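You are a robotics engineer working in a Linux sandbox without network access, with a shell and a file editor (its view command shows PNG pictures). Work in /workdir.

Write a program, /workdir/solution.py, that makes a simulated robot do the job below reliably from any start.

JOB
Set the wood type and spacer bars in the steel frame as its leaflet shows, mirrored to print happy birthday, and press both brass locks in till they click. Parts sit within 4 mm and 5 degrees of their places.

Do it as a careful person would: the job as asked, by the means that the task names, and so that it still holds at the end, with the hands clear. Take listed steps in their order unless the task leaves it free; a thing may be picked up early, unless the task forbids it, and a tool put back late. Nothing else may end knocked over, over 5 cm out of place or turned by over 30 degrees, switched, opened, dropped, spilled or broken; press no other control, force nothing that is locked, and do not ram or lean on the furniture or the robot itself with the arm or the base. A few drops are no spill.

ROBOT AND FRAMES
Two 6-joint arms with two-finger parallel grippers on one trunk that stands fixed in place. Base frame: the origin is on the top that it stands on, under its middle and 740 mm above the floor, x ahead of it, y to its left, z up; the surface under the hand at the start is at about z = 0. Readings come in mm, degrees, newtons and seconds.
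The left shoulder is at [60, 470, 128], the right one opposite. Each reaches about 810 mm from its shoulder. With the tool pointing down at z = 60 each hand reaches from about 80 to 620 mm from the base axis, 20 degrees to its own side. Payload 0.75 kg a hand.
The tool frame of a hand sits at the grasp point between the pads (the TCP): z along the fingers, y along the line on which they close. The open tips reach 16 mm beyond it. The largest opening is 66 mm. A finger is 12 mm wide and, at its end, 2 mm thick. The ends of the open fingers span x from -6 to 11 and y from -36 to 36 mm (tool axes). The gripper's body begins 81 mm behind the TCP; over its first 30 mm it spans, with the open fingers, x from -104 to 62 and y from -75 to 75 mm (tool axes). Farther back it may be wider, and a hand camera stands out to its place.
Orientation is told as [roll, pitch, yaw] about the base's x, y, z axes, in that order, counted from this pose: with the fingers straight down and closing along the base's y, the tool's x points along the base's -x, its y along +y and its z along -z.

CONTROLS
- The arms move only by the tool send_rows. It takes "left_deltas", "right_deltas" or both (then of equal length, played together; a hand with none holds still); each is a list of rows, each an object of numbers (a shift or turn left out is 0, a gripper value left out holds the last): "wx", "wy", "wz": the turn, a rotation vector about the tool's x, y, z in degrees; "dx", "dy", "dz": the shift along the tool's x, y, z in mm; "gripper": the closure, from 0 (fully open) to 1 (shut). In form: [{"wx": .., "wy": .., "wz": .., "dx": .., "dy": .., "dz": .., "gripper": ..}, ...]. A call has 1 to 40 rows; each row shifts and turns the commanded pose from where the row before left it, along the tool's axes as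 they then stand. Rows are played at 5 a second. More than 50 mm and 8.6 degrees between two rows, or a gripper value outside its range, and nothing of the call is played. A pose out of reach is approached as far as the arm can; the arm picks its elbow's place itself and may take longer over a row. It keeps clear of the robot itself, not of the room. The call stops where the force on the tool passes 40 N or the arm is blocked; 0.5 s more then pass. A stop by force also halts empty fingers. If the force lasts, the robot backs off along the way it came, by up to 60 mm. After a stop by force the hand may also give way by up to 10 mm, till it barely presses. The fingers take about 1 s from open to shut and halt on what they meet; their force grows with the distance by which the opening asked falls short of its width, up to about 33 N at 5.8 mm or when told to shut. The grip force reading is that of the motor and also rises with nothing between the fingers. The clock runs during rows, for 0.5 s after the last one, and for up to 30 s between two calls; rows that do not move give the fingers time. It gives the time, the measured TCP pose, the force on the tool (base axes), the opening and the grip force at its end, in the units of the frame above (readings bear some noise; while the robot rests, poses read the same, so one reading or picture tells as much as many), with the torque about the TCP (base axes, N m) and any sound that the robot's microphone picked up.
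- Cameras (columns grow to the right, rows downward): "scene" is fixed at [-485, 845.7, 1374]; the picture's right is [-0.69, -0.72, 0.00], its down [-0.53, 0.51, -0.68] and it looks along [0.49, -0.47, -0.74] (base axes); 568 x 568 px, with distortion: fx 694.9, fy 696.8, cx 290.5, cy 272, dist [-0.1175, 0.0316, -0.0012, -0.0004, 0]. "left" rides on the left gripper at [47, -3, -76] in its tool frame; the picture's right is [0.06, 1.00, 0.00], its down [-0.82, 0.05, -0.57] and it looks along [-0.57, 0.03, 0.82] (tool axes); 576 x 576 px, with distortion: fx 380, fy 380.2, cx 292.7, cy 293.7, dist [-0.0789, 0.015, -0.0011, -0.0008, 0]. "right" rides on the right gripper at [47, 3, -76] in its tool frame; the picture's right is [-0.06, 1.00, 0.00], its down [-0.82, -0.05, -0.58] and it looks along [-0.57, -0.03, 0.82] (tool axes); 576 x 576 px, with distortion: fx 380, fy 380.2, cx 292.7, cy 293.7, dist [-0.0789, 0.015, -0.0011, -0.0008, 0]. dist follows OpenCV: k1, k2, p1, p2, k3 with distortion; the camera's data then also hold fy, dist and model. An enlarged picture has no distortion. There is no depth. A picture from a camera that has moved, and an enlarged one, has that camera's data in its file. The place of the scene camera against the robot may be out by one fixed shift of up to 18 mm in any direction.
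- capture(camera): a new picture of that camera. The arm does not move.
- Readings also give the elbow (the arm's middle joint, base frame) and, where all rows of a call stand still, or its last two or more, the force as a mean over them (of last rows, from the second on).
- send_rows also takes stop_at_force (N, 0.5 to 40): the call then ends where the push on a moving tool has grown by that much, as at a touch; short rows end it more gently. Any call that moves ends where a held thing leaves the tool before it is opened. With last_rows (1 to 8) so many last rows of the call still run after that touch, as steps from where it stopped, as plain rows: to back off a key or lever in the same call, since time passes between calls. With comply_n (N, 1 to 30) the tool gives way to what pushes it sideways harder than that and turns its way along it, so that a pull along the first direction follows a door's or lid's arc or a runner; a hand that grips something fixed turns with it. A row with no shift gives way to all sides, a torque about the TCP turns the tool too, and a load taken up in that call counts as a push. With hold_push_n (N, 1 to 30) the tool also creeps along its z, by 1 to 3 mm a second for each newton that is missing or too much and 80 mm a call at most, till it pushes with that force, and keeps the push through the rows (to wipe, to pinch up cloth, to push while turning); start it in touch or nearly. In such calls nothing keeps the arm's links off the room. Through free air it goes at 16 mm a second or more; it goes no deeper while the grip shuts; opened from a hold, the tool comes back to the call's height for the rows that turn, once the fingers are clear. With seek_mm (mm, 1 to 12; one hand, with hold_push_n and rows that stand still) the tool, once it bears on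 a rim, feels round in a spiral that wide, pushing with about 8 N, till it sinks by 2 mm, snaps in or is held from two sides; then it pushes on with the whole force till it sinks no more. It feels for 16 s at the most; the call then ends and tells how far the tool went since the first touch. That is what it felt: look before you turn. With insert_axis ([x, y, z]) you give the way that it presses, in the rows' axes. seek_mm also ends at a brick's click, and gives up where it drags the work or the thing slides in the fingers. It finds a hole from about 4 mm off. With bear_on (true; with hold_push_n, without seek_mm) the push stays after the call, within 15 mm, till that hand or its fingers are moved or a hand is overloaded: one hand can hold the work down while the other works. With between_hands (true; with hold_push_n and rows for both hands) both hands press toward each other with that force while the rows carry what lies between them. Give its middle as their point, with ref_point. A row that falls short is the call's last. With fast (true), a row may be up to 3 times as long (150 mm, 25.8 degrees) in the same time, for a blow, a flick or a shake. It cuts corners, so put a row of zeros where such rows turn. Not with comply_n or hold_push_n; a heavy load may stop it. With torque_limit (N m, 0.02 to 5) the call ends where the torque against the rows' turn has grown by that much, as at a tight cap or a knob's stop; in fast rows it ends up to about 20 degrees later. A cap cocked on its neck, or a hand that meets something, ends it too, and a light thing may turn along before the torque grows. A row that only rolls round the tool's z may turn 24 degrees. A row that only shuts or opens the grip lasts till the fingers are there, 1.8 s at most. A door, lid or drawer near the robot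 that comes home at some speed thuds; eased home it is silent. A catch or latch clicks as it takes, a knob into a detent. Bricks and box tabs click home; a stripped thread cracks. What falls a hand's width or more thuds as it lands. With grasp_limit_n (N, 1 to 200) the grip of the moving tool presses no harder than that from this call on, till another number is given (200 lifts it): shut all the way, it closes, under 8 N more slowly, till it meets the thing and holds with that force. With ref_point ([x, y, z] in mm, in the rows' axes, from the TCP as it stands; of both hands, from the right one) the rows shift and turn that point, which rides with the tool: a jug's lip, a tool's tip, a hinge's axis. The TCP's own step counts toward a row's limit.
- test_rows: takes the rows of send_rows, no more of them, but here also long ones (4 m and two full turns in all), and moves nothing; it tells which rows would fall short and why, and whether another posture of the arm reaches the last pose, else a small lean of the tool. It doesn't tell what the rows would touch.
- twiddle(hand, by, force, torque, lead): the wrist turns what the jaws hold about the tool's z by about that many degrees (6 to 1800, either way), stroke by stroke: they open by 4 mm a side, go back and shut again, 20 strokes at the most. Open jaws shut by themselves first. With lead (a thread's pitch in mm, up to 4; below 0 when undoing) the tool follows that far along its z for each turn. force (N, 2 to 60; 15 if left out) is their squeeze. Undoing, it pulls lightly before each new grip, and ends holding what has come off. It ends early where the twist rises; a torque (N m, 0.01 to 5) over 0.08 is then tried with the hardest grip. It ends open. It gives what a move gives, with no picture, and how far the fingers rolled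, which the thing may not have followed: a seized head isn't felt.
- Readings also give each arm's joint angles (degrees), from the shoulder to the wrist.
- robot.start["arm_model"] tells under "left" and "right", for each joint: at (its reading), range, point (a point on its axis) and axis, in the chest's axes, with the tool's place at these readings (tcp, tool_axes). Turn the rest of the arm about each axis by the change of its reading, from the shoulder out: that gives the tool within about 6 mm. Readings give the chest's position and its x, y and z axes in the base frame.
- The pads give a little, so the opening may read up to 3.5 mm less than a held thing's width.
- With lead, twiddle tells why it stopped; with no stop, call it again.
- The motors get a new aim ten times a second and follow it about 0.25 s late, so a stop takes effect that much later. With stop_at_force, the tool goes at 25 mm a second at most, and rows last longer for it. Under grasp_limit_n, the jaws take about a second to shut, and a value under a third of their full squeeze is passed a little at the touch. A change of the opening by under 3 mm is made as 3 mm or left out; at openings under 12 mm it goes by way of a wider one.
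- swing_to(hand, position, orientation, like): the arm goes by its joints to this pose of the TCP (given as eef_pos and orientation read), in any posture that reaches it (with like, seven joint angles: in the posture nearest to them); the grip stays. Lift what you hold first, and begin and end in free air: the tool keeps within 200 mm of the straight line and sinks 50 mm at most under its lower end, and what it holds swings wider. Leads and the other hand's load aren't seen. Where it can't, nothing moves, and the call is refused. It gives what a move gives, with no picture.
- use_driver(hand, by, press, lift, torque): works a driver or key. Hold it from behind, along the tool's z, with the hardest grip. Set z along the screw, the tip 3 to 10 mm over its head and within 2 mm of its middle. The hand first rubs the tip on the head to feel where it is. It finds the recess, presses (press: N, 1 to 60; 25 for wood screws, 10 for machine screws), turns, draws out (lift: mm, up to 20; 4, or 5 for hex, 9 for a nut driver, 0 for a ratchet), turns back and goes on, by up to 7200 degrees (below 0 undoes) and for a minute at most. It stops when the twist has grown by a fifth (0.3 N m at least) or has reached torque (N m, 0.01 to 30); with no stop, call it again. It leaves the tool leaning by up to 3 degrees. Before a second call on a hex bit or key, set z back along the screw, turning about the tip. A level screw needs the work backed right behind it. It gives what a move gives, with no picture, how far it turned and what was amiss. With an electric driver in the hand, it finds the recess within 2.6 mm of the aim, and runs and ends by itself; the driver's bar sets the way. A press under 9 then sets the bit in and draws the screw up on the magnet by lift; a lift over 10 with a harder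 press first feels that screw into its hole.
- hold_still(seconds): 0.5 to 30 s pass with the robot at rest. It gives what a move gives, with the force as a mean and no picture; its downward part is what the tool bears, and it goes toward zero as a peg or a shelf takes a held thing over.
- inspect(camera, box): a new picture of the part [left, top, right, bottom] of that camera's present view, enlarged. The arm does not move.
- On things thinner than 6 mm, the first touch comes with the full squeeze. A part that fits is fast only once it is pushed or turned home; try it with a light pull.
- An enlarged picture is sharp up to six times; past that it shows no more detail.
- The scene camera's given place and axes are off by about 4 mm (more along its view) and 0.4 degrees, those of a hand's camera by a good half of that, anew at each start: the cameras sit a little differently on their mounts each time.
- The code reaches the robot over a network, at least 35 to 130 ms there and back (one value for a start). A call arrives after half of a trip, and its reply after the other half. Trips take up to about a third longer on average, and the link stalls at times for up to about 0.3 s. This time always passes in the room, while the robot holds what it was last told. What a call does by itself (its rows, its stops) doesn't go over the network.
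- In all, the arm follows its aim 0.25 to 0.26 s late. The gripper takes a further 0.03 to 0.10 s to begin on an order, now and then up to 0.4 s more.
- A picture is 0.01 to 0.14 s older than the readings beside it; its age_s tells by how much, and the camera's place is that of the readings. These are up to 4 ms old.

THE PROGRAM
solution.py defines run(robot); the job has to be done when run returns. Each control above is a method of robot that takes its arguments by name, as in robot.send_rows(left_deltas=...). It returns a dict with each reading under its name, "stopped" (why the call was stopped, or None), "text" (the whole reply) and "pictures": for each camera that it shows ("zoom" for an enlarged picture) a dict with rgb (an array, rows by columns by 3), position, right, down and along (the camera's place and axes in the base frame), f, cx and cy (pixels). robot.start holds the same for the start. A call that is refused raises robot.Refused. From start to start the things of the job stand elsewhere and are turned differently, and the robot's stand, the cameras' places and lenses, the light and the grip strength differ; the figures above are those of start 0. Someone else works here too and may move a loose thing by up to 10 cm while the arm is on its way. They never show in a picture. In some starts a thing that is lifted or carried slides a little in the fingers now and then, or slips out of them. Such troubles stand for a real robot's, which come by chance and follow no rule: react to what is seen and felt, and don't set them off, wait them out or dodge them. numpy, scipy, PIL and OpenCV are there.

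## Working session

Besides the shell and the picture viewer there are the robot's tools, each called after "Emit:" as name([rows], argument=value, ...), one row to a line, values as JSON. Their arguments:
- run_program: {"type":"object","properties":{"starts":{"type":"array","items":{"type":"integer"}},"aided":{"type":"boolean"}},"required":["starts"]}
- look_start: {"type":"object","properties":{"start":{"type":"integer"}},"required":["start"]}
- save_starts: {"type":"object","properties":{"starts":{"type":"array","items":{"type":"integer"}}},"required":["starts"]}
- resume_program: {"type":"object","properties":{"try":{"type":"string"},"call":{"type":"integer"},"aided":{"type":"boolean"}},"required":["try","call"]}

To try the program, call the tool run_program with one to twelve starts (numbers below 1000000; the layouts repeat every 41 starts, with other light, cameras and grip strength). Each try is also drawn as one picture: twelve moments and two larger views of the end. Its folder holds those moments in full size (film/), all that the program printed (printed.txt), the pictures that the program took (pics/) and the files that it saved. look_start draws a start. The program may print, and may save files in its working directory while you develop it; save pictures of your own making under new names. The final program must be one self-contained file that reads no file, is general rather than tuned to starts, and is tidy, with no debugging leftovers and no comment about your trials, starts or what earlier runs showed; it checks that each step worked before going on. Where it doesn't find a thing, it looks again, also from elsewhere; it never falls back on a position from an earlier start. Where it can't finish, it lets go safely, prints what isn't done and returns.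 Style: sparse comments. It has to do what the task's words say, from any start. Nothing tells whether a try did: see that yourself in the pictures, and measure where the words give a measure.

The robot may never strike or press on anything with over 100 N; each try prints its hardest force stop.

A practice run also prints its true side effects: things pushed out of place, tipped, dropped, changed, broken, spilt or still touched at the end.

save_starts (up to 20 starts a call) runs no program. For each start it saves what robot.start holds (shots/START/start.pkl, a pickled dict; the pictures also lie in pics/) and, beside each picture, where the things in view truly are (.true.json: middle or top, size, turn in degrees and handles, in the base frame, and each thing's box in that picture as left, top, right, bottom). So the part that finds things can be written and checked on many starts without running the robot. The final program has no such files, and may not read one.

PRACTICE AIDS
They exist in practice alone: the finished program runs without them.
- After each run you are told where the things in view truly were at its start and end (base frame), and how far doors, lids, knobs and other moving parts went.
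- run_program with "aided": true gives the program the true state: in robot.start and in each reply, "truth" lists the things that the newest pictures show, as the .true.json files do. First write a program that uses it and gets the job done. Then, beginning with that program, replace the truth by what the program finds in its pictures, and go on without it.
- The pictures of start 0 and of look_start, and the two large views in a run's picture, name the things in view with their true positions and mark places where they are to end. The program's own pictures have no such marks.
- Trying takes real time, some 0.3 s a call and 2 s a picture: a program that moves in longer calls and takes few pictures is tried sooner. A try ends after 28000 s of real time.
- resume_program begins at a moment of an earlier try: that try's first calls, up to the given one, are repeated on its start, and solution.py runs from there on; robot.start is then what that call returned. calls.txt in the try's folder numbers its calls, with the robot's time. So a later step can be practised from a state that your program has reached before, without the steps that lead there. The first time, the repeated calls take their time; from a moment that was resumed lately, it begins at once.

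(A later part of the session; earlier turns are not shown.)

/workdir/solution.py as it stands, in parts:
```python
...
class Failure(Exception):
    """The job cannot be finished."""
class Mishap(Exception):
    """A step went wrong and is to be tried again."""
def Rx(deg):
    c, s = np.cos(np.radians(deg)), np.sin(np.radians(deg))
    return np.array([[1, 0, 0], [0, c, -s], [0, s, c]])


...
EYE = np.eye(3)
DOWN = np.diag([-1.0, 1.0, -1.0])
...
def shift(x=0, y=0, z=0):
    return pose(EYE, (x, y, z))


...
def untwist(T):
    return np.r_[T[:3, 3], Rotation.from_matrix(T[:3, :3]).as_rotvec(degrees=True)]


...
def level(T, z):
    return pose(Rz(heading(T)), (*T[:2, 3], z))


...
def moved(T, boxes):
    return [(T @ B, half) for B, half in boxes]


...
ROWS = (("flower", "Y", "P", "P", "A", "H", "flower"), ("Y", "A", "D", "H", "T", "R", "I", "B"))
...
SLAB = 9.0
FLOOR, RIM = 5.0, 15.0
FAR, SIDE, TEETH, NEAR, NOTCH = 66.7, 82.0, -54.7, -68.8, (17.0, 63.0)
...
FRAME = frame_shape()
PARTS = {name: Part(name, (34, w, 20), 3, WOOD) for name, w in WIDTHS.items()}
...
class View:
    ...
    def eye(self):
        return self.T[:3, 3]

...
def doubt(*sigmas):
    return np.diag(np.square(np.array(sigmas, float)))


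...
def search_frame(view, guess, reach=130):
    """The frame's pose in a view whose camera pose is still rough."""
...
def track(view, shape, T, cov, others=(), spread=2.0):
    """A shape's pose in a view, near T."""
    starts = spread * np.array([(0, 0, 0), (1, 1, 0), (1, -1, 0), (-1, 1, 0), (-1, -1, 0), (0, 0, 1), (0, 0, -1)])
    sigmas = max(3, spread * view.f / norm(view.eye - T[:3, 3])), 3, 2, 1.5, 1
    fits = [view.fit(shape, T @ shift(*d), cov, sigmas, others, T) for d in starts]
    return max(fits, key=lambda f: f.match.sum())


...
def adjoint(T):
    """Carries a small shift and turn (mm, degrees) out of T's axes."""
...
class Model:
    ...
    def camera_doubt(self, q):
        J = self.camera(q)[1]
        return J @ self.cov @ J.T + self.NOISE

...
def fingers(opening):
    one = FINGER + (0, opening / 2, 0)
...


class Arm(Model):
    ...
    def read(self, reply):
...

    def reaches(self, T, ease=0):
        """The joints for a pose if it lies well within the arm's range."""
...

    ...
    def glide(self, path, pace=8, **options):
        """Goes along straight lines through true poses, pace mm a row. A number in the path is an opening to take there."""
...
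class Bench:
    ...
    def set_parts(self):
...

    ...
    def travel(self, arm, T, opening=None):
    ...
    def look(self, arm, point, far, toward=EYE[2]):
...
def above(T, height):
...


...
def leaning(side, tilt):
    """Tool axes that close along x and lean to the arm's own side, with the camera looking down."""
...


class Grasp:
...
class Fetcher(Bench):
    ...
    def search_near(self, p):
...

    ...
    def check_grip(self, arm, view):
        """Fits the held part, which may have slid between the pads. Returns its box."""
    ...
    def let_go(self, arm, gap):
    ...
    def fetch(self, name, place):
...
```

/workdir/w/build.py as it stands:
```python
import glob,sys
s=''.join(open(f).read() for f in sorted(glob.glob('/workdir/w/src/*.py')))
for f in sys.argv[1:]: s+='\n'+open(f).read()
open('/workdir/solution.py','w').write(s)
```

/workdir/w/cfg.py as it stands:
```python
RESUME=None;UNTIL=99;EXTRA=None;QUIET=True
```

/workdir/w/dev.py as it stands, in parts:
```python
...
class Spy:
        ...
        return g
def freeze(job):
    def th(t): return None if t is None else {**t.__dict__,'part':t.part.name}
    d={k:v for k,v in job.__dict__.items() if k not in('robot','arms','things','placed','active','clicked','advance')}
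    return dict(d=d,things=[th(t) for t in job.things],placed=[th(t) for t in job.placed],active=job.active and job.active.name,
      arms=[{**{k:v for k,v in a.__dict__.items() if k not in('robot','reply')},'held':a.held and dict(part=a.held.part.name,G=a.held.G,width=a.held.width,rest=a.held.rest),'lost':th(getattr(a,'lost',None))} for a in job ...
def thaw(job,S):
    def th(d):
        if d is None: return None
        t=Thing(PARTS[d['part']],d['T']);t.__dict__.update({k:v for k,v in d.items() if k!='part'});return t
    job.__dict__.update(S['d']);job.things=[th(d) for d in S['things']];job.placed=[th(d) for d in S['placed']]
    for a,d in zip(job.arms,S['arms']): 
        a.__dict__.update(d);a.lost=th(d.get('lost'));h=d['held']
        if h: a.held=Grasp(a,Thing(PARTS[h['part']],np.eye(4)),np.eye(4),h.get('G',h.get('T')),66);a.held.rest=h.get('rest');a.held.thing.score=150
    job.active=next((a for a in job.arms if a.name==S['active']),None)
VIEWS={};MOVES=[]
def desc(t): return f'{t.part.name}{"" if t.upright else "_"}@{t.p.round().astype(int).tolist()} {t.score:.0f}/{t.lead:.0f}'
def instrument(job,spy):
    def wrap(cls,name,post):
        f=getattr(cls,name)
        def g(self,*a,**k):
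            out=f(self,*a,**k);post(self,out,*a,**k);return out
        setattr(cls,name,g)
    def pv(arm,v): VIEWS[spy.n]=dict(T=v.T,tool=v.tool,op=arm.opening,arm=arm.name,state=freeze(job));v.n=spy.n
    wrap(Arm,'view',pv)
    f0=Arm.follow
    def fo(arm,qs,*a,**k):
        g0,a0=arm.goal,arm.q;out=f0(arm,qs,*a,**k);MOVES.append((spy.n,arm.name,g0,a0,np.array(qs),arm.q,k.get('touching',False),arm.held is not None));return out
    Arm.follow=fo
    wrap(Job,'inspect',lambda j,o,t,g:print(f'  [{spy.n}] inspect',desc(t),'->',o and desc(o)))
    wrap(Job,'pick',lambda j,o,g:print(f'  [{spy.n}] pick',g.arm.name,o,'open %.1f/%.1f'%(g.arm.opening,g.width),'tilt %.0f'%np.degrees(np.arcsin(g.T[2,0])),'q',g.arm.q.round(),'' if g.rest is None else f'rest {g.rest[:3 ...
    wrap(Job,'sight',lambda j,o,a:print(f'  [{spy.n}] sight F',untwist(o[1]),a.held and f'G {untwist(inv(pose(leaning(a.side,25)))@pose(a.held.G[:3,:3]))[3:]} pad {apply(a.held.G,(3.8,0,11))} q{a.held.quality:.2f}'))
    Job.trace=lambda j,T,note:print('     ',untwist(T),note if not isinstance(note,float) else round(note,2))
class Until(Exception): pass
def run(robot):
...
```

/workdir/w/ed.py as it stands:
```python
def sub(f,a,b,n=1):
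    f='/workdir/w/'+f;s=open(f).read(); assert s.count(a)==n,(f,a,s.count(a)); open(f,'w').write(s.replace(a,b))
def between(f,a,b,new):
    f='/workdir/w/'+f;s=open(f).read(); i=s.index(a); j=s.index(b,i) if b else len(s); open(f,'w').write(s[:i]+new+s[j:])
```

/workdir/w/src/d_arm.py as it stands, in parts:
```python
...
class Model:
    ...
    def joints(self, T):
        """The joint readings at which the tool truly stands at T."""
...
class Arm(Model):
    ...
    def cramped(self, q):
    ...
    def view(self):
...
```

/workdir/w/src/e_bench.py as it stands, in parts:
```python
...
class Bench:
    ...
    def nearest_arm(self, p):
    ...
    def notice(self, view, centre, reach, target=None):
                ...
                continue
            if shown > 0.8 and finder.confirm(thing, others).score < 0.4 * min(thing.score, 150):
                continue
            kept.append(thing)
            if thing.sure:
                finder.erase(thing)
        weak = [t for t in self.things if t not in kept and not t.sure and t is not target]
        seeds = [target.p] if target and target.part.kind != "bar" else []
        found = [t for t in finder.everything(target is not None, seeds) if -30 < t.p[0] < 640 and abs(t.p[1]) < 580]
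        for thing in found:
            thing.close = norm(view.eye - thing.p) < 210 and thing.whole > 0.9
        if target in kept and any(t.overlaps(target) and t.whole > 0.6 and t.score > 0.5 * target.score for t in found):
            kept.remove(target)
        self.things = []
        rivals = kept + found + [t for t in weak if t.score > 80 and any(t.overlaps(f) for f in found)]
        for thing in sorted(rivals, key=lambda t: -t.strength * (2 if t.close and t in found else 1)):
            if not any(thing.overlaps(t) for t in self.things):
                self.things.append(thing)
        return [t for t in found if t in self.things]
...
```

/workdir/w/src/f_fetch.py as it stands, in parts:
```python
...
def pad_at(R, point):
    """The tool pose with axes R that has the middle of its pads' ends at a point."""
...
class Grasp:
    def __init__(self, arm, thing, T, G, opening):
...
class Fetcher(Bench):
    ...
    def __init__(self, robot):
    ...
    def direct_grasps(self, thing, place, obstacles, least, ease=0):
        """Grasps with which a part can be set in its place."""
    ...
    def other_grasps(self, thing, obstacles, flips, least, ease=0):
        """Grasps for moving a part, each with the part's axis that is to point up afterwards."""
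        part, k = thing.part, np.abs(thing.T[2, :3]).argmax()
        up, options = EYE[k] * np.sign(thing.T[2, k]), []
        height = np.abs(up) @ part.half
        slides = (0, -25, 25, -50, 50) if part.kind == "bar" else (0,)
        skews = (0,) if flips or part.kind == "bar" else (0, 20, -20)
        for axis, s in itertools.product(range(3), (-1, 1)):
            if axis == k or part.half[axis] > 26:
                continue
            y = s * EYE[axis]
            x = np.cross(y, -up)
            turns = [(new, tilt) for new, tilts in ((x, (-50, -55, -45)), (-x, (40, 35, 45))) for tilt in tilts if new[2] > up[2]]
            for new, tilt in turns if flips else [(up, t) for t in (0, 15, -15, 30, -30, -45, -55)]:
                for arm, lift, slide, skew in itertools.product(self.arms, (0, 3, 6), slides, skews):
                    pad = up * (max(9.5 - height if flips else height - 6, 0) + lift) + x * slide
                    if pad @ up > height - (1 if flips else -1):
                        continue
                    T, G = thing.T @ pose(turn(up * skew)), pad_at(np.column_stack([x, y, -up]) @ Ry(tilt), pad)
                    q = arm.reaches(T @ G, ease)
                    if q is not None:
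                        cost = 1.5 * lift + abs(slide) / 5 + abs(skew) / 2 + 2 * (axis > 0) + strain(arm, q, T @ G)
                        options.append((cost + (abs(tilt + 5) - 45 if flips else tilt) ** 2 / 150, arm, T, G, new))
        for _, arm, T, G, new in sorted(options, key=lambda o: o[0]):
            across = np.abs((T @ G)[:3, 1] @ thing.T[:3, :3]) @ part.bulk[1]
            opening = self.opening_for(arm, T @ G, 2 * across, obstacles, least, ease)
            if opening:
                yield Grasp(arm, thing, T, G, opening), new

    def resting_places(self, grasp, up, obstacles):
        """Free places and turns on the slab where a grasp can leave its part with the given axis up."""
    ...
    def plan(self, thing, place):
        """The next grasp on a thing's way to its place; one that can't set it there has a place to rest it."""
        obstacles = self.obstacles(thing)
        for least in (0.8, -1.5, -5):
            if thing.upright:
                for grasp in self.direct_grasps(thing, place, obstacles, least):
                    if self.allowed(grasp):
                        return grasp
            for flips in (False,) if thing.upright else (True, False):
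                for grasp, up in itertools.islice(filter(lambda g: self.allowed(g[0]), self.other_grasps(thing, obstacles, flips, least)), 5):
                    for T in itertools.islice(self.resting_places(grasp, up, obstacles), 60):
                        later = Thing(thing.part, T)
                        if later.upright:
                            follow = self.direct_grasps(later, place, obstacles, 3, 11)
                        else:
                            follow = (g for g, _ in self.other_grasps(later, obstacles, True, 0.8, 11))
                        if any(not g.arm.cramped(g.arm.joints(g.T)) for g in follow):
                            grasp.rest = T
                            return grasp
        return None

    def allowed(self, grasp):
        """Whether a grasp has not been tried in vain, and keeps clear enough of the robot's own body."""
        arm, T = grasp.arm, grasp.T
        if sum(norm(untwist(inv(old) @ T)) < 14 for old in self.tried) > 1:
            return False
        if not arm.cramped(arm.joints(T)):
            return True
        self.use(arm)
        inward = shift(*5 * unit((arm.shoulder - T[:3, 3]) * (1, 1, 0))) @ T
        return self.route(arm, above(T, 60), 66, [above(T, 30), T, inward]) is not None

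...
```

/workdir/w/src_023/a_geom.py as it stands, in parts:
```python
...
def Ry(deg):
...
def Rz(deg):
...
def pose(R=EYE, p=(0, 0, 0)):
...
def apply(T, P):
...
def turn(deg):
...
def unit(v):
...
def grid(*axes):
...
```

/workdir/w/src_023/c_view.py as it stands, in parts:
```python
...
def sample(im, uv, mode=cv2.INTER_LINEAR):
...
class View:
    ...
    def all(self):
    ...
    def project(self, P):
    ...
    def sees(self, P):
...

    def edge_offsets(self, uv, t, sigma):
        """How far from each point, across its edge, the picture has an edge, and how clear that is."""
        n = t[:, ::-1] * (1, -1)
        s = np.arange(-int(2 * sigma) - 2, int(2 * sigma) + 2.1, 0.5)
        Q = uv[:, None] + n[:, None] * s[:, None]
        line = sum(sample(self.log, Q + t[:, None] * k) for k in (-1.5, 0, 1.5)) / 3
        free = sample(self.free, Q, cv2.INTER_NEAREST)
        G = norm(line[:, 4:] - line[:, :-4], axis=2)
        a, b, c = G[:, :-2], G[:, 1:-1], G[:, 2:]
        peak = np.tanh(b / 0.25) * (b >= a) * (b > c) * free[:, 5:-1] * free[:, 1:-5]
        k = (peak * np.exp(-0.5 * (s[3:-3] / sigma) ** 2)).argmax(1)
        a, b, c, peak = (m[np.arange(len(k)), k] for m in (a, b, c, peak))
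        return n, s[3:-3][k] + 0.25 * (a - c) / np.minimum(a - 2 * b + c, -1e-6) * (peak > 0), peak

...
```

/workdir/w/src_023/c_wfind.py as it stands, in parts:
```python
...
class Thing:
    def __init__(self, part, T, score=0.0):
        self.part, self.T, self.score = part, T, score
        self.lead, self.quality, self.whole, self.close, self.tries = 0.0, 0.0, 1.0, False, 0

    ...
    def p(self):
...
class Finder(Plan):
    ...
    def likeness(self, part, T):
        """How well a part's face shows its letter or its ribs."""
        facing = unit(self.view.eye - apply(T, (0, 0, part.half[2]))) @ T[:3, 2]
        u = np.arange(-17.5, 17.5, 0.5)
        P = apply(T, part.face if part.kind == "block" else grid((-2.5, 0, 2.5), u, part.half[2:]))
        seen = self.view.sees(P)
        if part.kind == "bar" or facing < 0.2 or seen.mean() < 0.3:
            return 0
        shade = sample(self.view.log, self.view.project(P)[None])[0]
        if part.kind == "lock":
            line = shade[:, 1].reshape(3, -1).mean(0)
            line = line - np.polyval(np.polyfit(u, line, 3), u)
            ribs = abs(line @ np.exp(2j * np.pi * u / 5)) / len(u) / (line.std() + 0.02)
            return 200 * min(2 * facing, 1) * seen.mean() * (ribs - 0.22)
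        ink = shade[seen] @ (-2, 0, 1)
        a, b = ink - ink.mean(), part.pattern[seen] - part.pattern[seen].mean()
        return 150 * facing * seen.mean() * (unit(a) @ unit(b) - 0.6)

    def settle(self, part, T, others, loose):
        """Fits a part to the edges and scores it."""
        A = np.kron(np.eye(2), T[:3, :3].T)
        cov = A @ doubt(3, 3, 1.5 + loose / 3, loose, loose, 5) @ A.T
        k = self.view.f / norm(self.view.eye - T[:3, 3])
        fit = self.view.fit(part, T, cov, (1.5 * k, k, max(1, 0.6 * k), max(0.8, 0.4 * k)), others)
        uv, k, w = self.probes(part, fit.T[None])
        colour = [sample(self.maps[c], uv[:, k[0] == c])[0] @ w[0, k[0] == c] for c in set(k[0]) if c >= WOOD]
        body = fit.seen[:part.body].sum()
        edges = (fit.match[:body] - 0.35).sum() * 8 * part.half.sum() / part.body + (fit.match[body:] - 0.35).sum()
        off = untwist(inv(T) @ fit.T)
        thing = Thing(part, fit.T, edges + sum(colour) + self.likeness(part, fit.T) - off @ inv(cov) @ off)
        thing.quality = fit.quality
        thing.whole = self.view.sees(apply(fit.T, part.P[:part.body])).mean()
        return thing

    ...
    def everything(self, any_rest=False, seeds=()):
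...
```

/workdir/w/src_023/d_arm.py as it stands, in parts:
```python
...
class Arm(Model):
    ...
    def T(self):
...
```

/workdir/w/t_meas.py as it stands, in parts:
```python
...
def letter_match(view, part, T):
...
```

```bash
cd /workdir/w; cat > e1.py <<'E'
from ed import *
sub('src/c_view.py','''    def edge_offsets(self''','''    def letter_match(self, part, T):
        """How well a block's face shows its letter at each of the poses T, and how much of it shows."""
        uv = self.project(part.face @ T[:, :3, :3].transpose(0, 2, 1) + T[:, None, :3, 3])
        seen = sample(self.free, uv, cv2.INTER_NEAREST)
        a, b = (unit(seen * (m - ((m * seen).sum(1) / (seen.sum(1) + 1e-6))[:, None]))
                for m in (sample(self.log, uv) @ (-2, 0, 1), part.pattern))
        return (a * b).sum(1), seen.mean(1)

    def edge_offsets(self''')
between('src/c_wfind.py','''        u = np.arange(-17.5''','''    def settle(self''','''        if part.kind == "bar" or facing < 0.2:
            return 0
        if part.kind == "block":
            (match,), (seen,) = self.view.letter_match(part, T[None])
            return 150 * facing * seen * (match - 0.6) * (seen >= 0.3)
        u = np.arange(-17.5, 17.5, 0.5)
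        P = apply(T, grid((-2.5, 0, 2.5), u, part.half[2:]))
        seen = self.view.sees(P).mean()
        line = sample(self.view.log, self.view.project(P)[None])[0, :, 1].reshape(3, -1).mean(0)
        line = line - np.polyval(np.polyfit(u, line, 3), u)
        ribs = abs(line @ np.exp(2j * np.pi * u / 5)) / len(u) / (line.std() + 0.02)
        return 200 * min(2 * facing, 1) * seen * (ribs - 0.22) * (seen >= 0.3)

''')
sub('src/c_wfind.py','''    def __init__(self, part, T, score=0.0):
        self.part, self.T, self.score = part, T, score
''','''    def __init__(self, part, T, score=0.0, slot=None):
        self.part, self.T, self.score, self.slot = part, T, score, slot
''')
sub('src/e_bench.py','''        found = [t for t in finder.everything(target is not None, seeds) if -30 < t.p[0] < 640 and abs(t.p[1]) < 580]
''','''        found = [t for t in finder.everything(target is not None, seeds) if -30 < t.p[0] < 640 and abs(t.p[1]) < 580
                 and norm((t.p - self.nearest_arm(t.p).shoulder)[:2]) > 115]
''')
sub('src/f_fetch.py','''        skews = (0,) if flips or part.kind == "bar" else (0, 20, -20)
''','''        skews = (0,) if flips else (0, 13, -13) if part.kind == "bar" else (0, 20, -20)
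''')
sub('src/f_fetch.py','''                    T, G = thing.T @ pose(turn(up * skew)), pad_at(np.column_stack([x, y, -up]) @ Ry(tilt), pad)
''','''                    T = thing.T @ pose(turn(skew * (x if part.kind == "bar" else up)))
                    G = pad_at(np.column_stack([x, y, -up]) @ Ry(tilt), pad)
''')
between('src/f_fetch.py','''                    for T in itertools.islice(self.resting_places(grasp, up, obstacles), 60):''','''    def allowed(''','''                    for T in itertools.islice(self.resting_places(grasp, up, obstacles), 60):
                        if all(self.handy(Thing(thing.part, pose(Rz(a) @ T[:3, :3], T[:3, 3])), place, obstacles) for a in (-6, 6)):
                            grasp.rest = T
                            return grasp
        return None

    def handy(self, thing, place, obstacles):
        """Whether a thing is easily taken on from where it lies."""
        if thing.upright:
            grasps = self.direct_grasps(thing, place, obstacles, 3, 7)
        else:
            grasps = (grasp for grasp, _ in self.other_grasps(thing, obstacles, True, 0.8, 7))
        return any(not g.arm.cramped(g.arm.joints(g.T)) for g in grasps)

''')
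E
python3 e1.py; time python3 t_plan.py 2>&1 | tail -30 | cut -c1-200
```

```text
11 [275.0, 0.0] {0: 15, 1: 4, 2: 1} 4s asked 13 []
12 [325.0, 0.0] {0: 13, 1: 6} 5s asked 11 []
13 [325.0, -50.0] {0: 15, 1: 4} 7s asked 11 []
14 [325.0, 0.0] {0: 16, 1: 3} 5s asked 14 []
15 [325.0, 0.0] {0: 14, 1: 6} 4s asked 9 []
16 [325.0, -50.0] {0: 13, 1: 7} 6s asked 9 []
17 [325.0, 0.0] {0: 12, 1: 7} 4s asked 8 []
18 [325.0, 0.0] {0: 15, 1: 4, 2: 1} 5s asked 10 []
19 [325.0, -50.0] {0: 13, 1: 7} 4s asked 10 []
20 [325.0, 50.0] {0: 15, 1: 5} 6s asked 10 []
21 [325.0, 0.0] {0: 14, 1: 6} 4s asked 7 []
22 [325.0, 50.0] {0: 11, 1: 7, 2: 1} 7s asked 19 []
23 [325.0, 0.0] {0: 14, 1: 5, 2: 1} 5s asked 9 []
24 [325.0, 0.0] {0: 15, 1: 4, 2: 1} 5s asked 9 []
25 [325.0, 0.0] {0: 13, 1: 5, 2: 2} 6s asked 6 []
26 [325.0, 0.0] {0: 14, 1: 6} 5s asked 12 []
27 [325.0, 0.0] {0: 15, 1: 3, 2: 2} 5s asked 13 []
28 [325.0, 0.0] {0: 14, 1: 5, 2: 1} 7s asked 9 []
29 [325.0, 0.0] {0: 15, 1: 4, 2: 1} 4s asked 8 []
30 [325.0, 0.0] {0: 12, 1: 6, 2: 2} 5s asked 11 []
31 [325.0, 0.0] {0: 17, 1: 3} 4s asked 8 []
32 [325.0, 0.0] {0: 15, 1: 2, 2: 2} 9s asked 35 []
33 [325.0, 0.0] {0: 14, 1: 3, 2: 3} 7s asked 20 []
34 [325.0, 0.0] {0: 17, 1: 3} 4s asked 11 []
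35 [325.0, 0.0] {0: 17, 1: 3} 3s asked 5 []
36 [325.0, 0.0] {0: 14, 1: 6} 4s asked 10 []
37 [275.0, 0.0] {0: 11, 1: 8, 2: 1} 6s asked 15 []
38 [325.0, -50.0] {0: 13, 1: 7} 6s asked 10 []
39 [325.0, 0.0] {0: 14, 1: 5, 2: 1} 4s asked 8 []
40 [325.0, -50.0] {0: 15, 1: 3, 2: 2} 4s asked 12 []
real	1m42.274s
user	3m16.904s
sys	0m0.224s
```

```bash
cd /workdir/w; cat > src/g_job.py <<'E'


SETBACK = 10.0
NUDGES = np.array([pose(Rz(a), (x, y, 0)) for x, y, a in grid(np.arange(-9, 9.1, 1.5), np.arange(-7.5, 7.6, 1.5), range(-20, 21, 5))])


def slots():
    """The leaflet's parts in order, with their poses in the frame; each row starts from the -y wall."""
    out, x = [], FAR
    for names in (["bar"], ROWS[0][::-1], ["bar"], ROWS[1][::-1], ["bar"]):
        y = -81.0 - (len(names) > 1)
        for part in (PARTS[name] for name in names):
            out.append(Thing(part, shift(x - part.half[0], y + part.half[1], FLOOR + part.half[2])))
            y += 2 * part.half[1]
        x -= 2 * part.half[0]
    lock = PARTS["lock"]
    return out + [Thing(lock, shift((NEAR + TEETH) / 2, s * np.mean(NOTCH), FLOOR + lock.half[2])) for s in (-1, 1)]


SLOTS = slots()
LAST_BAR = SLOTS[-3]


def error(thing):
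    return untwist(inv(thing.slot.T) @ thing.T)


class Checker(Fetcher):
    """Looks into the frame, and takes out what lies there amiss."""

    def __init__(self, robot):
        super().__init__(robot)
        self.astray, self.missing, self.strays = False, [], []

    def sight(self, arm):
        """A picture over the frame. Returns it with the frame's pose as this hand sees it, and updates the grip."""
        view = arm.view()
        others = self.set_parts() + ([self.check_grip(arm, view)] if arm.held else [])
        A = adjoint(inv(self.frame) @ view.T)
        fit = track(view, FRAME, self.frame, A @ arm.camera_doubt(arm.q) @ A.T + doubt(2, 2, 0.1, 0.01, 0.01, 0.7), others)
        if fit.quality < 0.45:
            self.astray = True
            raise Mishap("the frame is not where it was")
        self.frame = level(fit.T, SLAB)
        return view, fit.T

    def find_frame(self):
        arm = self.active
        for far, toward in ((300, EYE[2]), (330, np.array([-0.3, 0.3 * arm.side, 1]))):
            view = self.look(arm, self.frame[:3, 3], far, toward)
            fit = view and search_frame(view, self.frame[:2, 3])
            if fit and fit.quality > 0.45:
                self.frame, self.astray = level(fit.T, SLAB), False
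                return

    def overlook(self, arm, x, y, z, R=None):
        """A picture from a hand pose over the frame, or from as near to it as the arm gets."""
        R = leaning(arm.side, 25) if R is None else R
        poses = [self.frame @ pose(R, (x + d, y + arm.side * d, z)) for d in range(0, 100, 10)]
        self.travel(arm, next((T for T in poses if arm.reaches(T, 4) is not None), poses[-1]), 66)
        return self.sight(arm)

    def measure(self, view, F, thing):
        """Fits a set part anew. Tells whether it stands flat in the frame, or None if too little of it shows."""
        part, T = thing.part, F @ level(thing.T, thing.slot.p[2])
        if view.sees(apply(T, part.rim[0])).mean() < (0.5 if part.kind == "bar" else 0.8):
            return None
        if part.kind == "block":
            match, seen = view.letter_match(part, T @ NUDGES)
            match *= np.minimum(seen + 0.3, 1)
            if match.max() < 0.62:
                return False
            T = T @ NUDGES[match.argmax()]
        others = [Thing(t.part, F @ t.T).box for t in self.placed if t is not thing] + moved(F, FRAME.solids)
        fit = track(view, part, T, doubt(2, 2, 0.2, 0.3, 0.3, 3), others, 1.0 if part.kind == "block" else 2.0)
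        thing.quality = fit.quality
        if fit.quality > 0.46:
            thing.T = inv(F) @ fit.T
        return bool(fit.quality > 0.46)

    def review(self, things):
        """Measures set parts from high above, and from nearer where need be. Returns those that are amiss."""
        doubtful, amiss, spot = list(things), [], (-5, 0, 140)
        while doubtful:
            view, F = self.overlook(self.active, *spot)
            doubtful = [t for t in doubtful if not self.measure(view, F, t)]
            if doubtful and spot[:2] == tuple(doubtful[0].p[:2]):
                amiss.append(doubtful.pop(0))
            if doubtful:
                spot = (*doubtful[0].p[:2], 95)
        return amiss

    def unset(self, thing):
        """Gives up a set part, and the blocks set after it in its row."""
        later = self.placed[self.placed.index(thing) + 1:] if thing.part.kind != "lock" else []
        if any(t.slot.p[0] != thing.slot.p[0] for t in later):
            raise Failure(f"the {thing.part.name} is out of place and shut in")
        self.placed = [t for t in self.placed if t is not thing and t not in later]
        self.missing.append(thing.part)
        loose = [Thing(t.part, self.frame @ t.T, 150) for t in later]
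        self.things += loose
        self.strays += loose

    def clear_out(self):
        raise Failure("something lies amiss in the frame")


class Job(Checker):
    def __init__(self, robot):
        super().__init__(robot)
        self.clicked, self.unfelt = [], None

    def lower(self, arm, P, ways, free_height=26):
        """Takes the held part along poses given as (x, y, z, roll, yaw) from P, feeling its way. Returns where it got to."""

        def hand(F, x, y, z, roll=0, yaw=0):
            return F @ P @ pose(Rz(yaw) @ Rx(roll), (x, y, z)) @ arm.held.G

        x, y, z, *turns = ways[0]
        self.travel(arm, hand(self.frame, x, y, max(z, free_height) + 14, *turns))
        _, F = self.sight(arm)
        arm.settle([hand(F, x, y, max(z, free_height), *turns)])
        for way in ways:
            arm.glide([hand(F, *way)], 6 if way is ways[0] else 3, touching=True)
            reached = (inv(F @ P) @ arm.T @ inv(arm.held.G))[:3, 3]
            if reached[2] > max(way[2], 0) + 10:
                raise Mishap(f"the {arm.held.part.name} does not go down")
        return reached

    def leave(self, arm, slot, P):
        """Lets go of a part in the frame, and looks whether it and its row stand as they should."""
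        thing = Thing(slot.part, level(P, slot.p[2]), slot=slot)
        self.placed.append(thing)
        self.unfelt = thing if slot.part.kind == "bar" else None
        self.let_go(arm, 7)
        view, F = self.sight(arm)
        if slot.part.kind != "bar":
            self.verify([t for t in self.row(slot) if self.measure(view, F, t) is False or t is thing and not t.quality])
        elif slot is not LAST_BAR and self.measure(view, F, thing) and thing.quality > 0.68:
            self.unfelt = None

    def row(self, slot):
        return [t for t in self.placed if t.slot.p[0] == slot.p[0]]

    def verify(self, things):
        for thing in self.review(things):
            self.unset(thing)
            raise Mishap(f"the {thing.part.name} does not stand as it should")

    def set_block(self, arm, slot):
        row, P = self.row(slot), shift(-SETBACK) @ slot.T
        gap = float(np.clip(error(row[-1])[1], 0, 10)) if row else 0
        if slot.p[1] + slot.part.half[1] > 78:
            ways = [(0, 5 + gap, 14), (0, -3, 14), (0, -1.5, -2.5)]
        else:
            ways = [(0, 6 + gap, 2.5), (0, -3, 2), (0, -2, -2.5)]
        reached = self.lower(arm, P, ways)
        if reached[2] > 5.5:
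            raise Mishap(f"the {slot.part.name} does not go down")
        self.leave(arm, slot, P @ shift(*reached))

    def set_bar(self, arm, slot):
        """The far end goes in first and against the wall. The last bar leaves no room for a finger, so its near end drops."""
        s = arm.side
        if slot is LAST_BAR:
            P, ways = slot.T, [(-6, 4, 30, 8, 1.5), (-6, 4, 19, 8, 1.5), (1, 4, 18, 8, 1.5), (1, 4, 12, 8, 1), (1.5, -7, 12, 8, 0)]
        else:
            x = min([FAR] + [t.p[0] - t.part.half[0] for t in self.placed]) - SETBACK - slot.part.half[0]
            P, ways = shift(x, 0, slot.p[2]), [(0, 4, 10, 5, 0), (0, -4, 9.5, 5, 0), (0, -2, -2, 0, 0)]
        reached = self.lower(arm, P, [np.multiply(way, (1, s, 1, s, s)) for way in ways], 38 if slot is LAST_BAR else 32)
        if reached[2] > max(ways[-1][2], 0) + 5.5 or s * reached[1] < -4.5:
            raise Mishap("the bar does not go in")
        self.leave(arm, slot, P @ shift(reached[0]))

    def set_lock(self, arm, slot):
        s = arm.side
        ways = [(-3, 4, 10.5, 9), (4, 4, 9, 9), (3, 4, 3.5, 9), (3, -5, 2.5, 9), (2, -4, 0, 3), (0.5, -1.5, -2.5, 0)]
        self.lower(arm, slot.T, [np.multiply(way, (1, s, 1, s)) for way in ways], 28)
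        self.leave(arm, slot, slot.T)

    def poking(self, arm, point):
        """How an arm's shut fingers have to lean to push at a point of the frame with their tips, if it can."""
        for cost, (lean, roll) in enumerate(((18, 20), (18, 32), (12, 38), (6, 38), (0, 38))):
            T = pose(Rx(-roll * arm.side) @ Ry(-lean) @ DOWN, point) @ shift(1.5, 0, -16)
            if all(arm.reaches(self.frame @ shift(*d) @ T, 4) is not None for d in ((0, 0, -10), (0, 0, 30), (26, 0, 0))):
                return max(cost, 2), T
        return 99, None

    def stroke(self, strokes, prefer=None):
        """Draws the shut fingertips from each start along its way, lifting them in between. Returns their heights at the ends."""
        todo, heights = list(strokes), []
        while todo:
            costs = {arm: [self.poking(arm, start)[0] for start, _ in todo] for arm in self.arms}
            arm = min(self.arms, key=lambda a: (costs[a][0], sum(costs[a]), a is not (prefer or self.active)))
            if costs[arm][0] == 99:
                raise Failure("the set parts are out of reach")
            batch = [todo.pop(0) for _ in itertools.takewhile(lambda cost: cost <= costs[arm][0], costs[arm])]
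            _, F = self.overlook(arm, *batch[0][0][:2], 100, Rx(-20 * arm.side) @ DOWN)
            path = [0]
            for start, way in batch:
                tip, lift = self.poking(arm, start)[1], max(38 - start[2], 5)
                arm.settle(path + [F @ above(tip, lift)], 3)
                arm.glide([F @ tip, F @ shift(*way) @ tip], 4, touching=True)
                here = inv(F) @ arm.T
                heights.append(apply(here, fingers(0))[:, 2].min())
                back = shift(*-4 * unit(np.array(way, float))) @ here
                path = [F @ back, F @ above(back, start[2] + lift - here[2, 3] + tip[2, 3] - start[2])]
            arm.glide(path + [above(path[-1], 15), 66], 8)
        return heights

    def seat(self, bar):
        """Feels whether both ends of a bar are down, and coaxes them in if not."""
        x, top = bar.p[0], FLOOR + 2 * bar.part.half[2]
        for _ in range(4):
            sides = self.active.side, -self.active.side
            heights = np.array(self.stroke([((x + 4, 50 * s, top + 24), (0, 0, -28)) for s in sides])) - top
            if np.abs(heights).max() < 4.5:
                self.unfelt = None
                return
            if heights.min() < -4.5 or heights.max() > 16:
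                break
            s = sides[heights.argmax()]
            self.stroke([((x - 22, y * s, RIM + 3.5), (19, 0, 0)) for y in (72, -72)])
            self.stroke([((x + 4, 93 * s, top + 4), (0, -16 * s, 0))], self.arms[s < 0])
        self.unfelt = None
        self.unset(bar)
        raise Mishap("a bar does not lie as it should")

    def close_up(self):
        """Pushes the row or bar set last, and all ahead of it, against the far wall."""
        front = self.row(self.placed[-1].slot)
        for beyond in (6, 8, 11):
            behind = [t for t in front[::-1] if error(t)[0] < -1.7]
            if not behind:
                return
            self.stroke([((t.p[0] - t.part.half[0] - 6, t.p[1], FLOOR + (6 if t.part.kind == "bar" else 15)),
                          (6 - error(t)[0] + beyond, 0, 0)) for t in behind])
            for thing in self.placed:
                thing.T = shift(-error(thing)[0]) @ thing.T if thing in behind or thing not in front else thing.T
            self.verify(front)
        if min(error(t)[0] for t in front) < -3:
            raise Mishap("the set parts do not close up")

    def press(self, lock):
        """Presses on a lock with the shut fingers, harder and harder till it clicks."""
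        top = (*lock.p[:2], FLOOR + 2 * lock.part.half[2])
        arms = sorted(self.arms, key=lambda a: -a.side * apply(self.frame, lock.p)[1])
        for arm, lean in itertools.product(arms, (0, 8, 16)):
            tip = pose(Ry(lean) @ Rz(90 * arm.side) @ Ry(8) @ DOWN, top) @ shift(-3.5, 0, -16)
            if all(arm.reaches(self.frame @ above(tip, z), 5) is not None for z in (-35, 70)):
                break
        self.travel(arm, self.frame @ above(tip, 70), 66)
        _, F = self.sight(arm)
        arm.settle([0, F @ above(tip, 16)])
        before = arm.clicks
        for depth in (12, 20, 27, 33):
            arm.glide([F @ above(tip, -depth)], 4, touching=True)
            raised = (inv(F) @ arm.T - tip)[2, 3] > 5
            if arm.clicks > before or raised:
                break
        if arm.clicks > before:
            self.clicked.append(lock)
        arm.glide([F @ above(tip, 10), F @ above(tip, 30), 66, F @ above(tip, 70)], 8)
        if lock not in self.clicked:
            lock.tries += 1
            if raised or lock.tries > 1:
                self.unset(lock)
            raise Mishap("a lock does not click")

    def advance(self):
        slot = next((s for s in SLOTS if all(t.slot is not s for t in self.placed)), None)
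        if self.missing or self.strays:
            self.clear_out()
        elif self.unfelt:
            self.seat(self.unfelt)
        elif slot is None:
            self.press(next(t for t in self.placed[-2:] if t not in self.clicked))
        else:
            if self.placed and not self.active.held and (slot is LAST_BAR or slot.part.kind == "block" and not self.row(slot)):
                self.close_up()
            arm = self.fetch(slot.part.name, self.frame @ slot.T)
            dict(block=self.set_block, bar=self.set_bar, lock=self.set_lock)[slot.part.kind](arm, slot)

    def rise(self):
        arm = self.active
        clear = above(arm.T, 85 - arm.T[2, 3])
        if arm.T[2, 3] < 80 and arm.reaches(clear) is not None:
            arm.glide([clear], 8)

    def recover(self):
        arm = self.active
        self.rise()
        if self.astray:
            self.find_frame()
        if arm.lost:
            lost, arm.lost = arm.lost, None
            self.search_near(lost.p)

    def work(self):
        troubled, mishaps = False, 0
        while len(self.clicked) < 2:
            try:
                if troubled:
                    self.recover()
                troubled = False
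                self.advance()
            except Mishap as mishap:
                troubled, mishaps = True, mishaps + 1
                print("Trying again:", mishap)
                if mishaps > 12:
                    raise Failure(mishap)
E
cat > e1.py <<'E'
from ed import *
sub('src/g_job.py','above(back, start[2] + lift - here[2, 3] + tip[2, 3] - start[2])','above(back, tip[2, 3] + lift - back[2, 3])')
between('dev.py','def freeze','VIEWS=','''def freeze(job):
    def th(t): return None if t is None else {**t.__dict__,'part':t.part.name,'slot':None if t.slot is None else SLOTS.index(t.slot)}
    d={k:v for k,v in job.__dict__.items() if k in('frame','slab','tried','astray')}
    return dict(d=d,things=[th(t) for t in job.things],placed=[th(t) for t in job.placed],active=job.active and job.active.name,
      missing=[p.name for p in job.missing],strays=[job.things.index(t) for t in job.strays if t in job.things],clicked=[job.placed.index(t) for t in job.clicked],unfelt=job.unfelt is not None,
      arms=[{**{k:v for k,v in a.__dict__.items() if k not in('robot','reply')},'held':a.held and dict(part=a.held.part.name,G=a.held.G,width=a.held.width,rest=a.held.rest),'lost':th(getattr(a,'lost',None))} for a in job.arms])
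def thaw(job,S):
    def th(d):
        if d is None: return None
        t=Thing(PARTS[d['part']],d['T']);t.__dict__.update({k:v for k,v in d.items() if k!='part'});t.slot=None if t.slot is None else SLOTS[t.slot];return t
    job.__dict__.update(S['d']);job.things=[th(d) for d in S['things']];job.placed=[th(d) for d in S['placed']]
    for t,s in zip(job.placed,SLOTS): t.slot=t.slot or s
    job.missing=[PARTS[n] for n in S.get('missing',[])];job.strays=[job.things[i] for i in S.get('strays',[])];job.clicked=[job.placed[i] for i in S.get('clicked',[])]
    job.unfelt=job.placed[-1] if S.get('unfelt') else None
    for a,d in zip(job.arms,S['arms']): 
        a.__dict__.update(d);a.lost=th(d.get('lost'));h=d['held']
        if h: a.held=Grasp(a,Thing(PARTS[h['part']],np.eye(4)),np.eye(4),h.get('G',h.get('T')),66);a.held.rest=h.get('rest');a.held.thing.score=150
    job.active=next((a for a in job.arms if a.name==S['active']),None)
''')
between('dev.py',"    wrap(Job,'sight'",'class Until','''    def ps(j,o,a):
        j.F=o[1];print(f'  [{spy.n}] sight F',untwist(o[1]),a.held and f'G {untwist(inv(pose(leaning(a.side,25)))@pose(a.held.G[:3,:3]))[3:]} pad {apply(a.held.G,(3.8,0,11))} q{a.held.quality:.2f}')
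    wrap(Job,'sight',ps)
    wrap(Job,'measure',lambda j,o,v,F,t:(o is not None and (not o or t is j.placed[-1] or np.abs(error(t)[[0,1,5]]).max()>1.7 and t.slot.p[0]>j.placed[-1].slot.p[0] or VERBOSE)) and print('      meas',t.part.name,o,error(t)[[0,1,5]],'q%.2f'%t.quality))
    wrap(Job,'stroke',lambda j,o,s,*a:print(f'  [{spy.n}] stroke',len(s),j.active.name,np.array(o)))
    def pg(arm,o,path,*a,touching=False,**k):
        F=getattr(job,'F',None)
        if touching and F is not None and not np.isscalar(path[-1]) and norm(path[-1][:2,3]-F[:2,3])<105:
            slot=next((s for s in SLOTS if all(t.slot is not s for t in job.placed)),None)
            M=(lambda T:untwist(inv(F@slot.T)@T@inv(arm.held.G))) if arm.held and slot else (lambda T:apply(inv(F)@T,(0,0,16)))
            print('     ',M(path[-1]).round(1),'->',M(arm.T).round(1),'' if arm.held else arm.reply[arm.name+'_wrist_force'])
    wrap(Arm,'glide',pg)
VERBOSE=False
''')
E
python3 e1.py; echo "RESUME='/workdir/runs/023_start1/state17.pkl';UNTIL=99;EXTRA=None;QUIET=False;VERBOSE=True
def EXTRA(job,spy): print(job.review(job.placed))" > cfg.py; python3 build.py dev.py cfg.py; python3 -c "
exec(open('/workdir/solution.py').read())"; grep "== step 17" ../runs/023_start1/log.txt
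```

```text
== step 17 call 421 t 1064.9 cpu 187
```

Emit:
resume_program(try="runs/023_start1", call=421)

```text
start 1: the program ran to its end; ended at 1503 s after 164 calls; force stops 0; side effects: none; picture: runs/025_start1/film.png
truly, at the start (base frame, mm): steel type frame middle [325.0, 0.0, 17.0], turned -90.0 degrees; flower block middle [495.0, 111.0, 21.0], turned -96.0 degrees; letter h block middle [226.0, -286.0, 21.0], turned 58.0 degrees; letter a block middle [255.0, 411.0, 17.0], turned -177.0 degrees; letter p block middle [444.0, -205.0, 21.0], turned 153.0 degrees; letter p block middle [233.0, 332.0, 21.0], turned 84.0 degrees; letter y block middle [166.0, -175.0, 10.0], turned 174.0 degrees; flower block middle [469.0, 200.0, 21.0], turned 30.0 degrees; letter b block middle [285.0, -256.0, 21.0], turned -129.0 degrees; letter i block middle [502.0, -135.0, 21.0], turned 64.0 degrees; letter r block middle [488.0, -55.0, 21.0], turned 51.0 degrees; letter t block middle [117.0, 185.0, 12.0], turned -66.0 degrees; letter h block middle [439.0, -124.0, 21.0], turned -89.0 degrees; letter d block middle [198.0, 393.0, 21.0], turned 34.0 degrees; letter a block middle [302.0, -313.0, 21.0], turned 102.0 degrees; letter y block middle [344.0, 288.0, 21.0], turned 15.0 degrees
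truly, at the end (base frame, mm): steel type frame middle [326.0, -1.0, 17.0], turned -90.0 degrees; flower block middle [358.0, -68.0, 25.0], turned -90.0 degrees; letter h block middle [307.0, 2.0, 25.0], turned -90.0 degrees; letter a block middle [307.0, 47.0, 25.0], turned -90.0 degrees; letter p block middle [358.0, 22.0, 25.0], turned -90.0 degrees; letter p block middle [358.0, 2.0, 25.0], turned -90.0 degrees; letter y block middle [307.0, 70.0, 25.0], turned -90.0 degrees; flower block middle [358.0, 67.0, 25.0], turned -90.0 degrees; letter b block middle [307.0, -72.0, 25.0], turned -90.0 degrees; letter i block middle [307.0, -56.0, 25.0], turned 90.0 degrees; letter r block middle [307.0, -39.0, 25.0], turned -90.0 degrees; letter t block middle [307.0, -19.0, 25.0], turned -90.0 degrees; letter h block middle [358.0, -43.0, 25.0], turned 90.0 degrees; letter d block middle [307.0, 24.0, 25.0], turned -90.0 degrees; letter a block middle [358.0, -20.0, 25.0], turned -90.0 degrees; letter y block middle [358.0, 42.0, 25.0], turned -90.0 degrees
] pick right True open 44.2/45.0 tilt -49 q [  42.   34.   81.   19.  111. -157.] rest [ 280.  -190.1   20. ]
  [551] inspect lock@[280, -190, 20] 336/0 -> lock@[281, -190, 19] 218/64
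  STOP 554 stopped in row 5 (right hand): the held thing left the tool; the commanded pose is now the measured one
Trying again: the lock slipped out of the hand
== step 19 call 556 t 1432.1 cpu 27
  [558] inspect lock@[283, -187, 20] 246/70 -> lock@[283, -186, 20] 208/62
  [561] pick right True open 12.4/13.0 tilt 25 q [ 62.  18.  94. -17.  88. -38.] 
  [563] sight F [329.9   0.5   9.3  -0.   -0.1   0.2] G [ 0.5  2.9 -0.5] pad [ 0.  -0.4  9.8] q0.76
      [-3.  -4.  10.5 -9.  -0.  -0. ] -> [-3.3 -4.  11.  -9.2  0.2  0.1] 
      [ 4. -4.  9. -9. -0. -0.] -> [ 2.3 -4.   8.7 -9.2  0.4  0.2] 
      [ 3.  -4.   3.5 -9.  -0.  -0. ] -> [ 1.7 -2.8  4.6 -8.7 -0.1  0.3] 
      [ 3.   5.   2.5 -9.  -0.  -0. ] -> [ 2.4 -0.2  2.4 -9.9  0.5 -0. ] 
      [ 2.  4.  0. -3. -0. -0.] -> [ 2.4  0.1  1.5 -3.6  0.4 -0. ] 
      [ 0.5  1.5 -2.5 -0.  -0.  -0. ] -> [ 2.1  0.4  1.5 -0.  -0.1 -0.1] 
  [572] sight F [329.4  -0.6   9.   -0.1   0.3   0.4] None
      meas lock True [ 0.3 -0.9 -0.5] q0.75
      meas lock True [ 0.6 -0.1 -0.3] q0.82
== step 20 call 572 t 1469.8 cpu 28
  [574] sight F [329.5  -1.1   8.7  -0.    0.    0.3] None
  SOUND 576 heard snap
      [-61.5 -44.3  14.5] -> [-60.2 -41.2  28.2] [-1.2, -2.7, 10.8]
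== step 21 call 577 t 1483.0 cpu 29
  [580] sight F [330.   -0.8   9.   -0.   -0.1   0.2] None
  SOUND 582 heard snap
      [-61.2  43.3  14.5] -> [-59.   40.3  28.1] [-1.2, 2.3, 9.5]
DONE t 1500.7
  [585] sight F [329.6  -0.6   8.8  -0.2   0.1   0.1] None
      meas bar True [1.2 0.4 0.1] q0.52
      meas flower True [-0.1  0.9 -0.4] q0.64
      meas H True [-0.2  1.3  0.6] q0.78
      meas A True [-0.3  1.5  0.6] q0.69
      meas P True [-0.1  3.6  0.6] q0.53
      meas P True [-0.4  1.1 -0.4] q0.74
      meas Y True [-0.4  1.2  0.4] q0.70
      meas flower True [-0.4  1.6 -0.6] q0.68
      meas bar True [-0.4  0.5  0.2] q0.88
      meas B True [-0.3  1.2 -0.6] q0.70
      meas I True [-0.2  0.2  0.4] q0.70
      meas R True [-0.3  0.1  0.1] q0.80
      meas T True [-0.4 -0.2  0.5] q0.76
      meas H True [-0.5 -0.   0.1] q0.70
      meas D True [-0.5  0.1  0. ] q0.84
      meas A True [-0.6 -0.2  0.3] q0.77
      meas Y True [-0.8  1.2  0.4] q0.77
      meas bar True [-1.5  0.5  0.3] q0.69
      meas lock True [ 0.8 -0.9  0.4] q0.64
      meas lock True [0.4 0.3 0.2] q0.68
[]
```

```bash
cd /workdir; sed -n 1,75p runs/025_start1/printed.txt | cut -c1-160
```

```text
== step 17 call 421 t 1064.9 cpu 2
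  [423] sight F [330.8   0.5   8.7  -0.2   0.1  -0. ] None
      [-30.7  71.5  19.6] -> [-39.5  74.   19.1] [-2.3, -1.9, -0.6]
      [-30.7  48.2  19.6] -> [-39.6  51.4  18.8] [-1.2, 1.3, 0.3]
      [-30.7  25.5  19.6] -> [-39.8  26.4  18.9] [-2.5, -3.0, -0.4]
      [-30.7   4.7  19.6] -> [-39.8   4.   17.1] [-3.3, -3.2, -0.4]
      [-30.7 -17.3  19.6] -> [-39.8 -16.2  18.4] [-4.7, -0.7, -0.4]
      [-30.7 -31.8  19.6] -> [-39.6 -31.9  16.5] [-2.9, -2.0, -1.1]
      [-30.7 -47.1  19.6] -> [-39.7 -45.8  16.6] [-4.6, -0.1, 0.0]
      [-30.7 -71.8  19.6] -> [-39.6 -69.5  17.3] [-4.1, 0.6, -0.7]
  [440] stroke 8 right [16.2 15.9 16.  14.2 15.5 13.5 13.6 14.4]
  [442] sight F [329.5  -0.8   9.2   0.    0.3   0.3] None
      meas B True [-0.5  0.8 -0.6] q0.70
      meas I True [-0.4  0.3  0.7] q0.67
      meas R True [-0.4  0.2 -0.1] q0.76
      meas T True [-0.4 -0.2 -0.1] q0.72
      meas H True [-0.4 -0.1 -0.1] q0.70
      meas D True [-0.5  0.2 -0. ] q0.74
      meas A True [-0.5 -0.3  0. ] q0.83
      meas Y True [-0.6  1.  -0. ] q0.81
  [445] inspect bar@[517, 274, 18] 535/214 -> bar@[518, 274, 17] 466/186
  [449] pick left True open 15.9/17.0 tilt 24 q [  34.   15.  100.  -24.   51. -121.] 
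  [451] sight F [329.6  -0.7   9.   -0.   -0.    0.2] G [-0.3 -1.   0. ] pad [ 0.2 34.6  6.3] q0.77
      [-6.   4.  30.   8.   0.1  1.5] -> [-6.1  5.  30.1  8.   0.2  1.5] 
      [-6.   4.  19.   8.   0.1  1.5] -> [-6.4  4.2 19.5  7.9  0.2  1.3] 
      [ 1.   4.  18.   8.   0.1  1.5] -> [-2.3  3.  18.   7.9  0.2  1.2] 
      [ 1.   4.  12.   8.   0.1  1. ] -> [-2.   5.5 11.9  8.1  0.3  0.6] 
      [ 1.5 -7.  12.   8.   0.  -0. ] -> [-0.6 -0.1  9.4  9.1  0.4 -0.2] 
  [459] sight F [329.3  -0.3   8.9  -0.   -0.2   0.2] None
== step 18 call 459 t 1174.1 cpu 9
  [461] sight F [329.6  -0.1   9.3   0.1   0.1   0.6] None
      [-41.8  49.8  15.6] -> [-40.9  46.8  22.5] [-1.6, 1.6, 5.8]
      [-41.8 -50.2  15.6] -> [-41.3 -52.6  22.8] [-1.2, 0.8, 4.2]
  [466] stroke 2 left [19.5 19.7]
== step 18 call 466 t 1194.9 cpu 9
  [468] inspect lock_@[494, 66, 14] 219/0 -> lock_@[494, 65, 14] 246/40
  [472] pick left True open 21.2/22.0 tilt 15 q [  48.   49.   43.  -14.   82. -120.] rest [280.  184.9  15.5]
  [479] inspect lock_@[280, 185, 16] 246/0 -> lock_@[277, 185, 14] 239/63
  [483] pick left True open 44.2/45.0 tilt 39 q [ 32.  12. 112.  39.  73.  56.] rest [280.  184.9  20. ]
  [490] inspect lock@[280, 185, 20] 239/0 -> lock@[283, 185, 21] 243/51
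  [493] pick left True open 12.4/13.0 tilt 25 q [ 60.  21.  91. -13.  91. -28.] 
  [495] sight F [330.1   0.1   8.8   0.    0.1   0.5] G [ 0.1  1.5 -0.2] pad [-0.2  0.   8.7] q0.71
      [-3.   4.  10.5  9.  -0.   0. ] -> [-2.   4.8 11.4  9.2 -0.1  0.3] 
      [ 4.  4.  9.  9. -0.  0.] -> [ 2.   3.8  9.1  9.2  0.2 -0.1] 
      [ 3.   4.   3.5  9.  -0.   0. ] -> [ 1.5  1.5  6.3  8.6 -0.1 -0.2] 
      [ 3.  -5.   2.5  9.  -0.   0. ] -> [ 1.9 -1.4  3.2  9.6  0.1 -0.3] 
      [ 2. -4.  0.  3. -0. -0.] -> [ 2.  -1.1  2.1  3.6  0.  -0.3] 
      [ 0.5 -1.5 -2.5  0.  -0.   0. ] -> [ 2.3 -1.2  2.5 -0.1 -0.3 -0.1] 
  [504] sight F [329.7   0.2   8.7  -0.1  -0.2   0.1] None
      meas lock True [ 0.4 -1.3  0.1] q0.83
== step 19 call 504 t 1293.7 cpu 14
  [507] inspect lock_@[338, -184, 14] 198/0 -> lock_@[336, -188, 14] 193/58
  [511] pick right True open 44.2/45.0 tilt -0 q [ 47.  13. 101.  -2.  68. -31.] rest [ 280.  -190.1   15.5]
  [518] inspect lock_@[280, -190, 16] 193/0 -> lock_@[276, -192, 13] 337/62
  [522] pick right True open 44.2/45.0 tilt -1 q [ 53.   5. 111.  -2.  64.  35.] rest [ 280.  -190.1   15.5]
  [529] inspect lock_@[280, -190, 16] 337/0 -> lock_@[277, -190, 14] 336/62
  [533] pick right True open 44.2/45.0 tilt -1 q [ 53.   5. 111.  -2.  64.  35.] rest [ 280.  -190.1   15.5]
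  [540] inspect lock_@[280, -190, 16] 336/0 -> lock_@[278, -191, 14] 336/63
  [544] pick right True open 44.2/45.0 tilt -49 q [  42.   34.   81.   19.  111. -157.] rest [ 280.  -190.1   20. ]
  [551] inspect lock@[280, -190, 20] 336/0 -> lock@[281, -190, 19] 218/64
  STOP 554 stopped in row 5 (right hand): the held thing left the tool; the commanded pose is now the measured one
Trying again: the lock slipped out of the hand
== step 19 call 556 t 1432.1 cpu 27
  [558] inspect lock@[283, -187, 20] 246/70 -> lock@[283, -186, 20] 208/62
  [561] pick right True open 12.4/13.0 tilt 25 q [ 62.  18.  94. -17.  88. -38.] 
  [563] sight F [329.9   0.5   9.3  -0.   -0.1   0.2] G [ 0.5  2.9 -0.5] pad [ 0.  -0.4  9.8] q0.76
      [-3.  -4.  10.5 -9.  -0.  -0. ] -> [-3.3 -4.  11.  -9.2  0.2  0.1] 
      [ 4. -4.  9. -9. -0. -0.] -> [ 2.3 -4.   8.7 -9.2  0.4  0.2] 
      [ 3.  -4.   3.5 -9.  -0.  -0. ] -> [ 1.7 -2.8  4.6 -8.7 -0.1  0.3] 
      [ 3.   5.   2.5 -9.  -0.  -0. ] -> [ 2.4 -0.2  2.4 -9.9  0.5 -0. ] 
      [ 2.  4.  0. -3. -0. -0.] -> [ 2.4  0.1  1.5 -3.6  0.4 -0. ] 
      [ 0.5  1.5 -2.5 -0.  -0.  -0. ] -> [ 2.1  0.4  1.5 -0.  -0.1 -0.1] 
  [572] sight F [329.4  -0.6   9.   -0.1   0.3   0.4] None
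      meas lock True [ 0.3 -0.9 -0.5] q0.75
      meas lock True [ 0.6 -0.1 -0.3] q0.82
```

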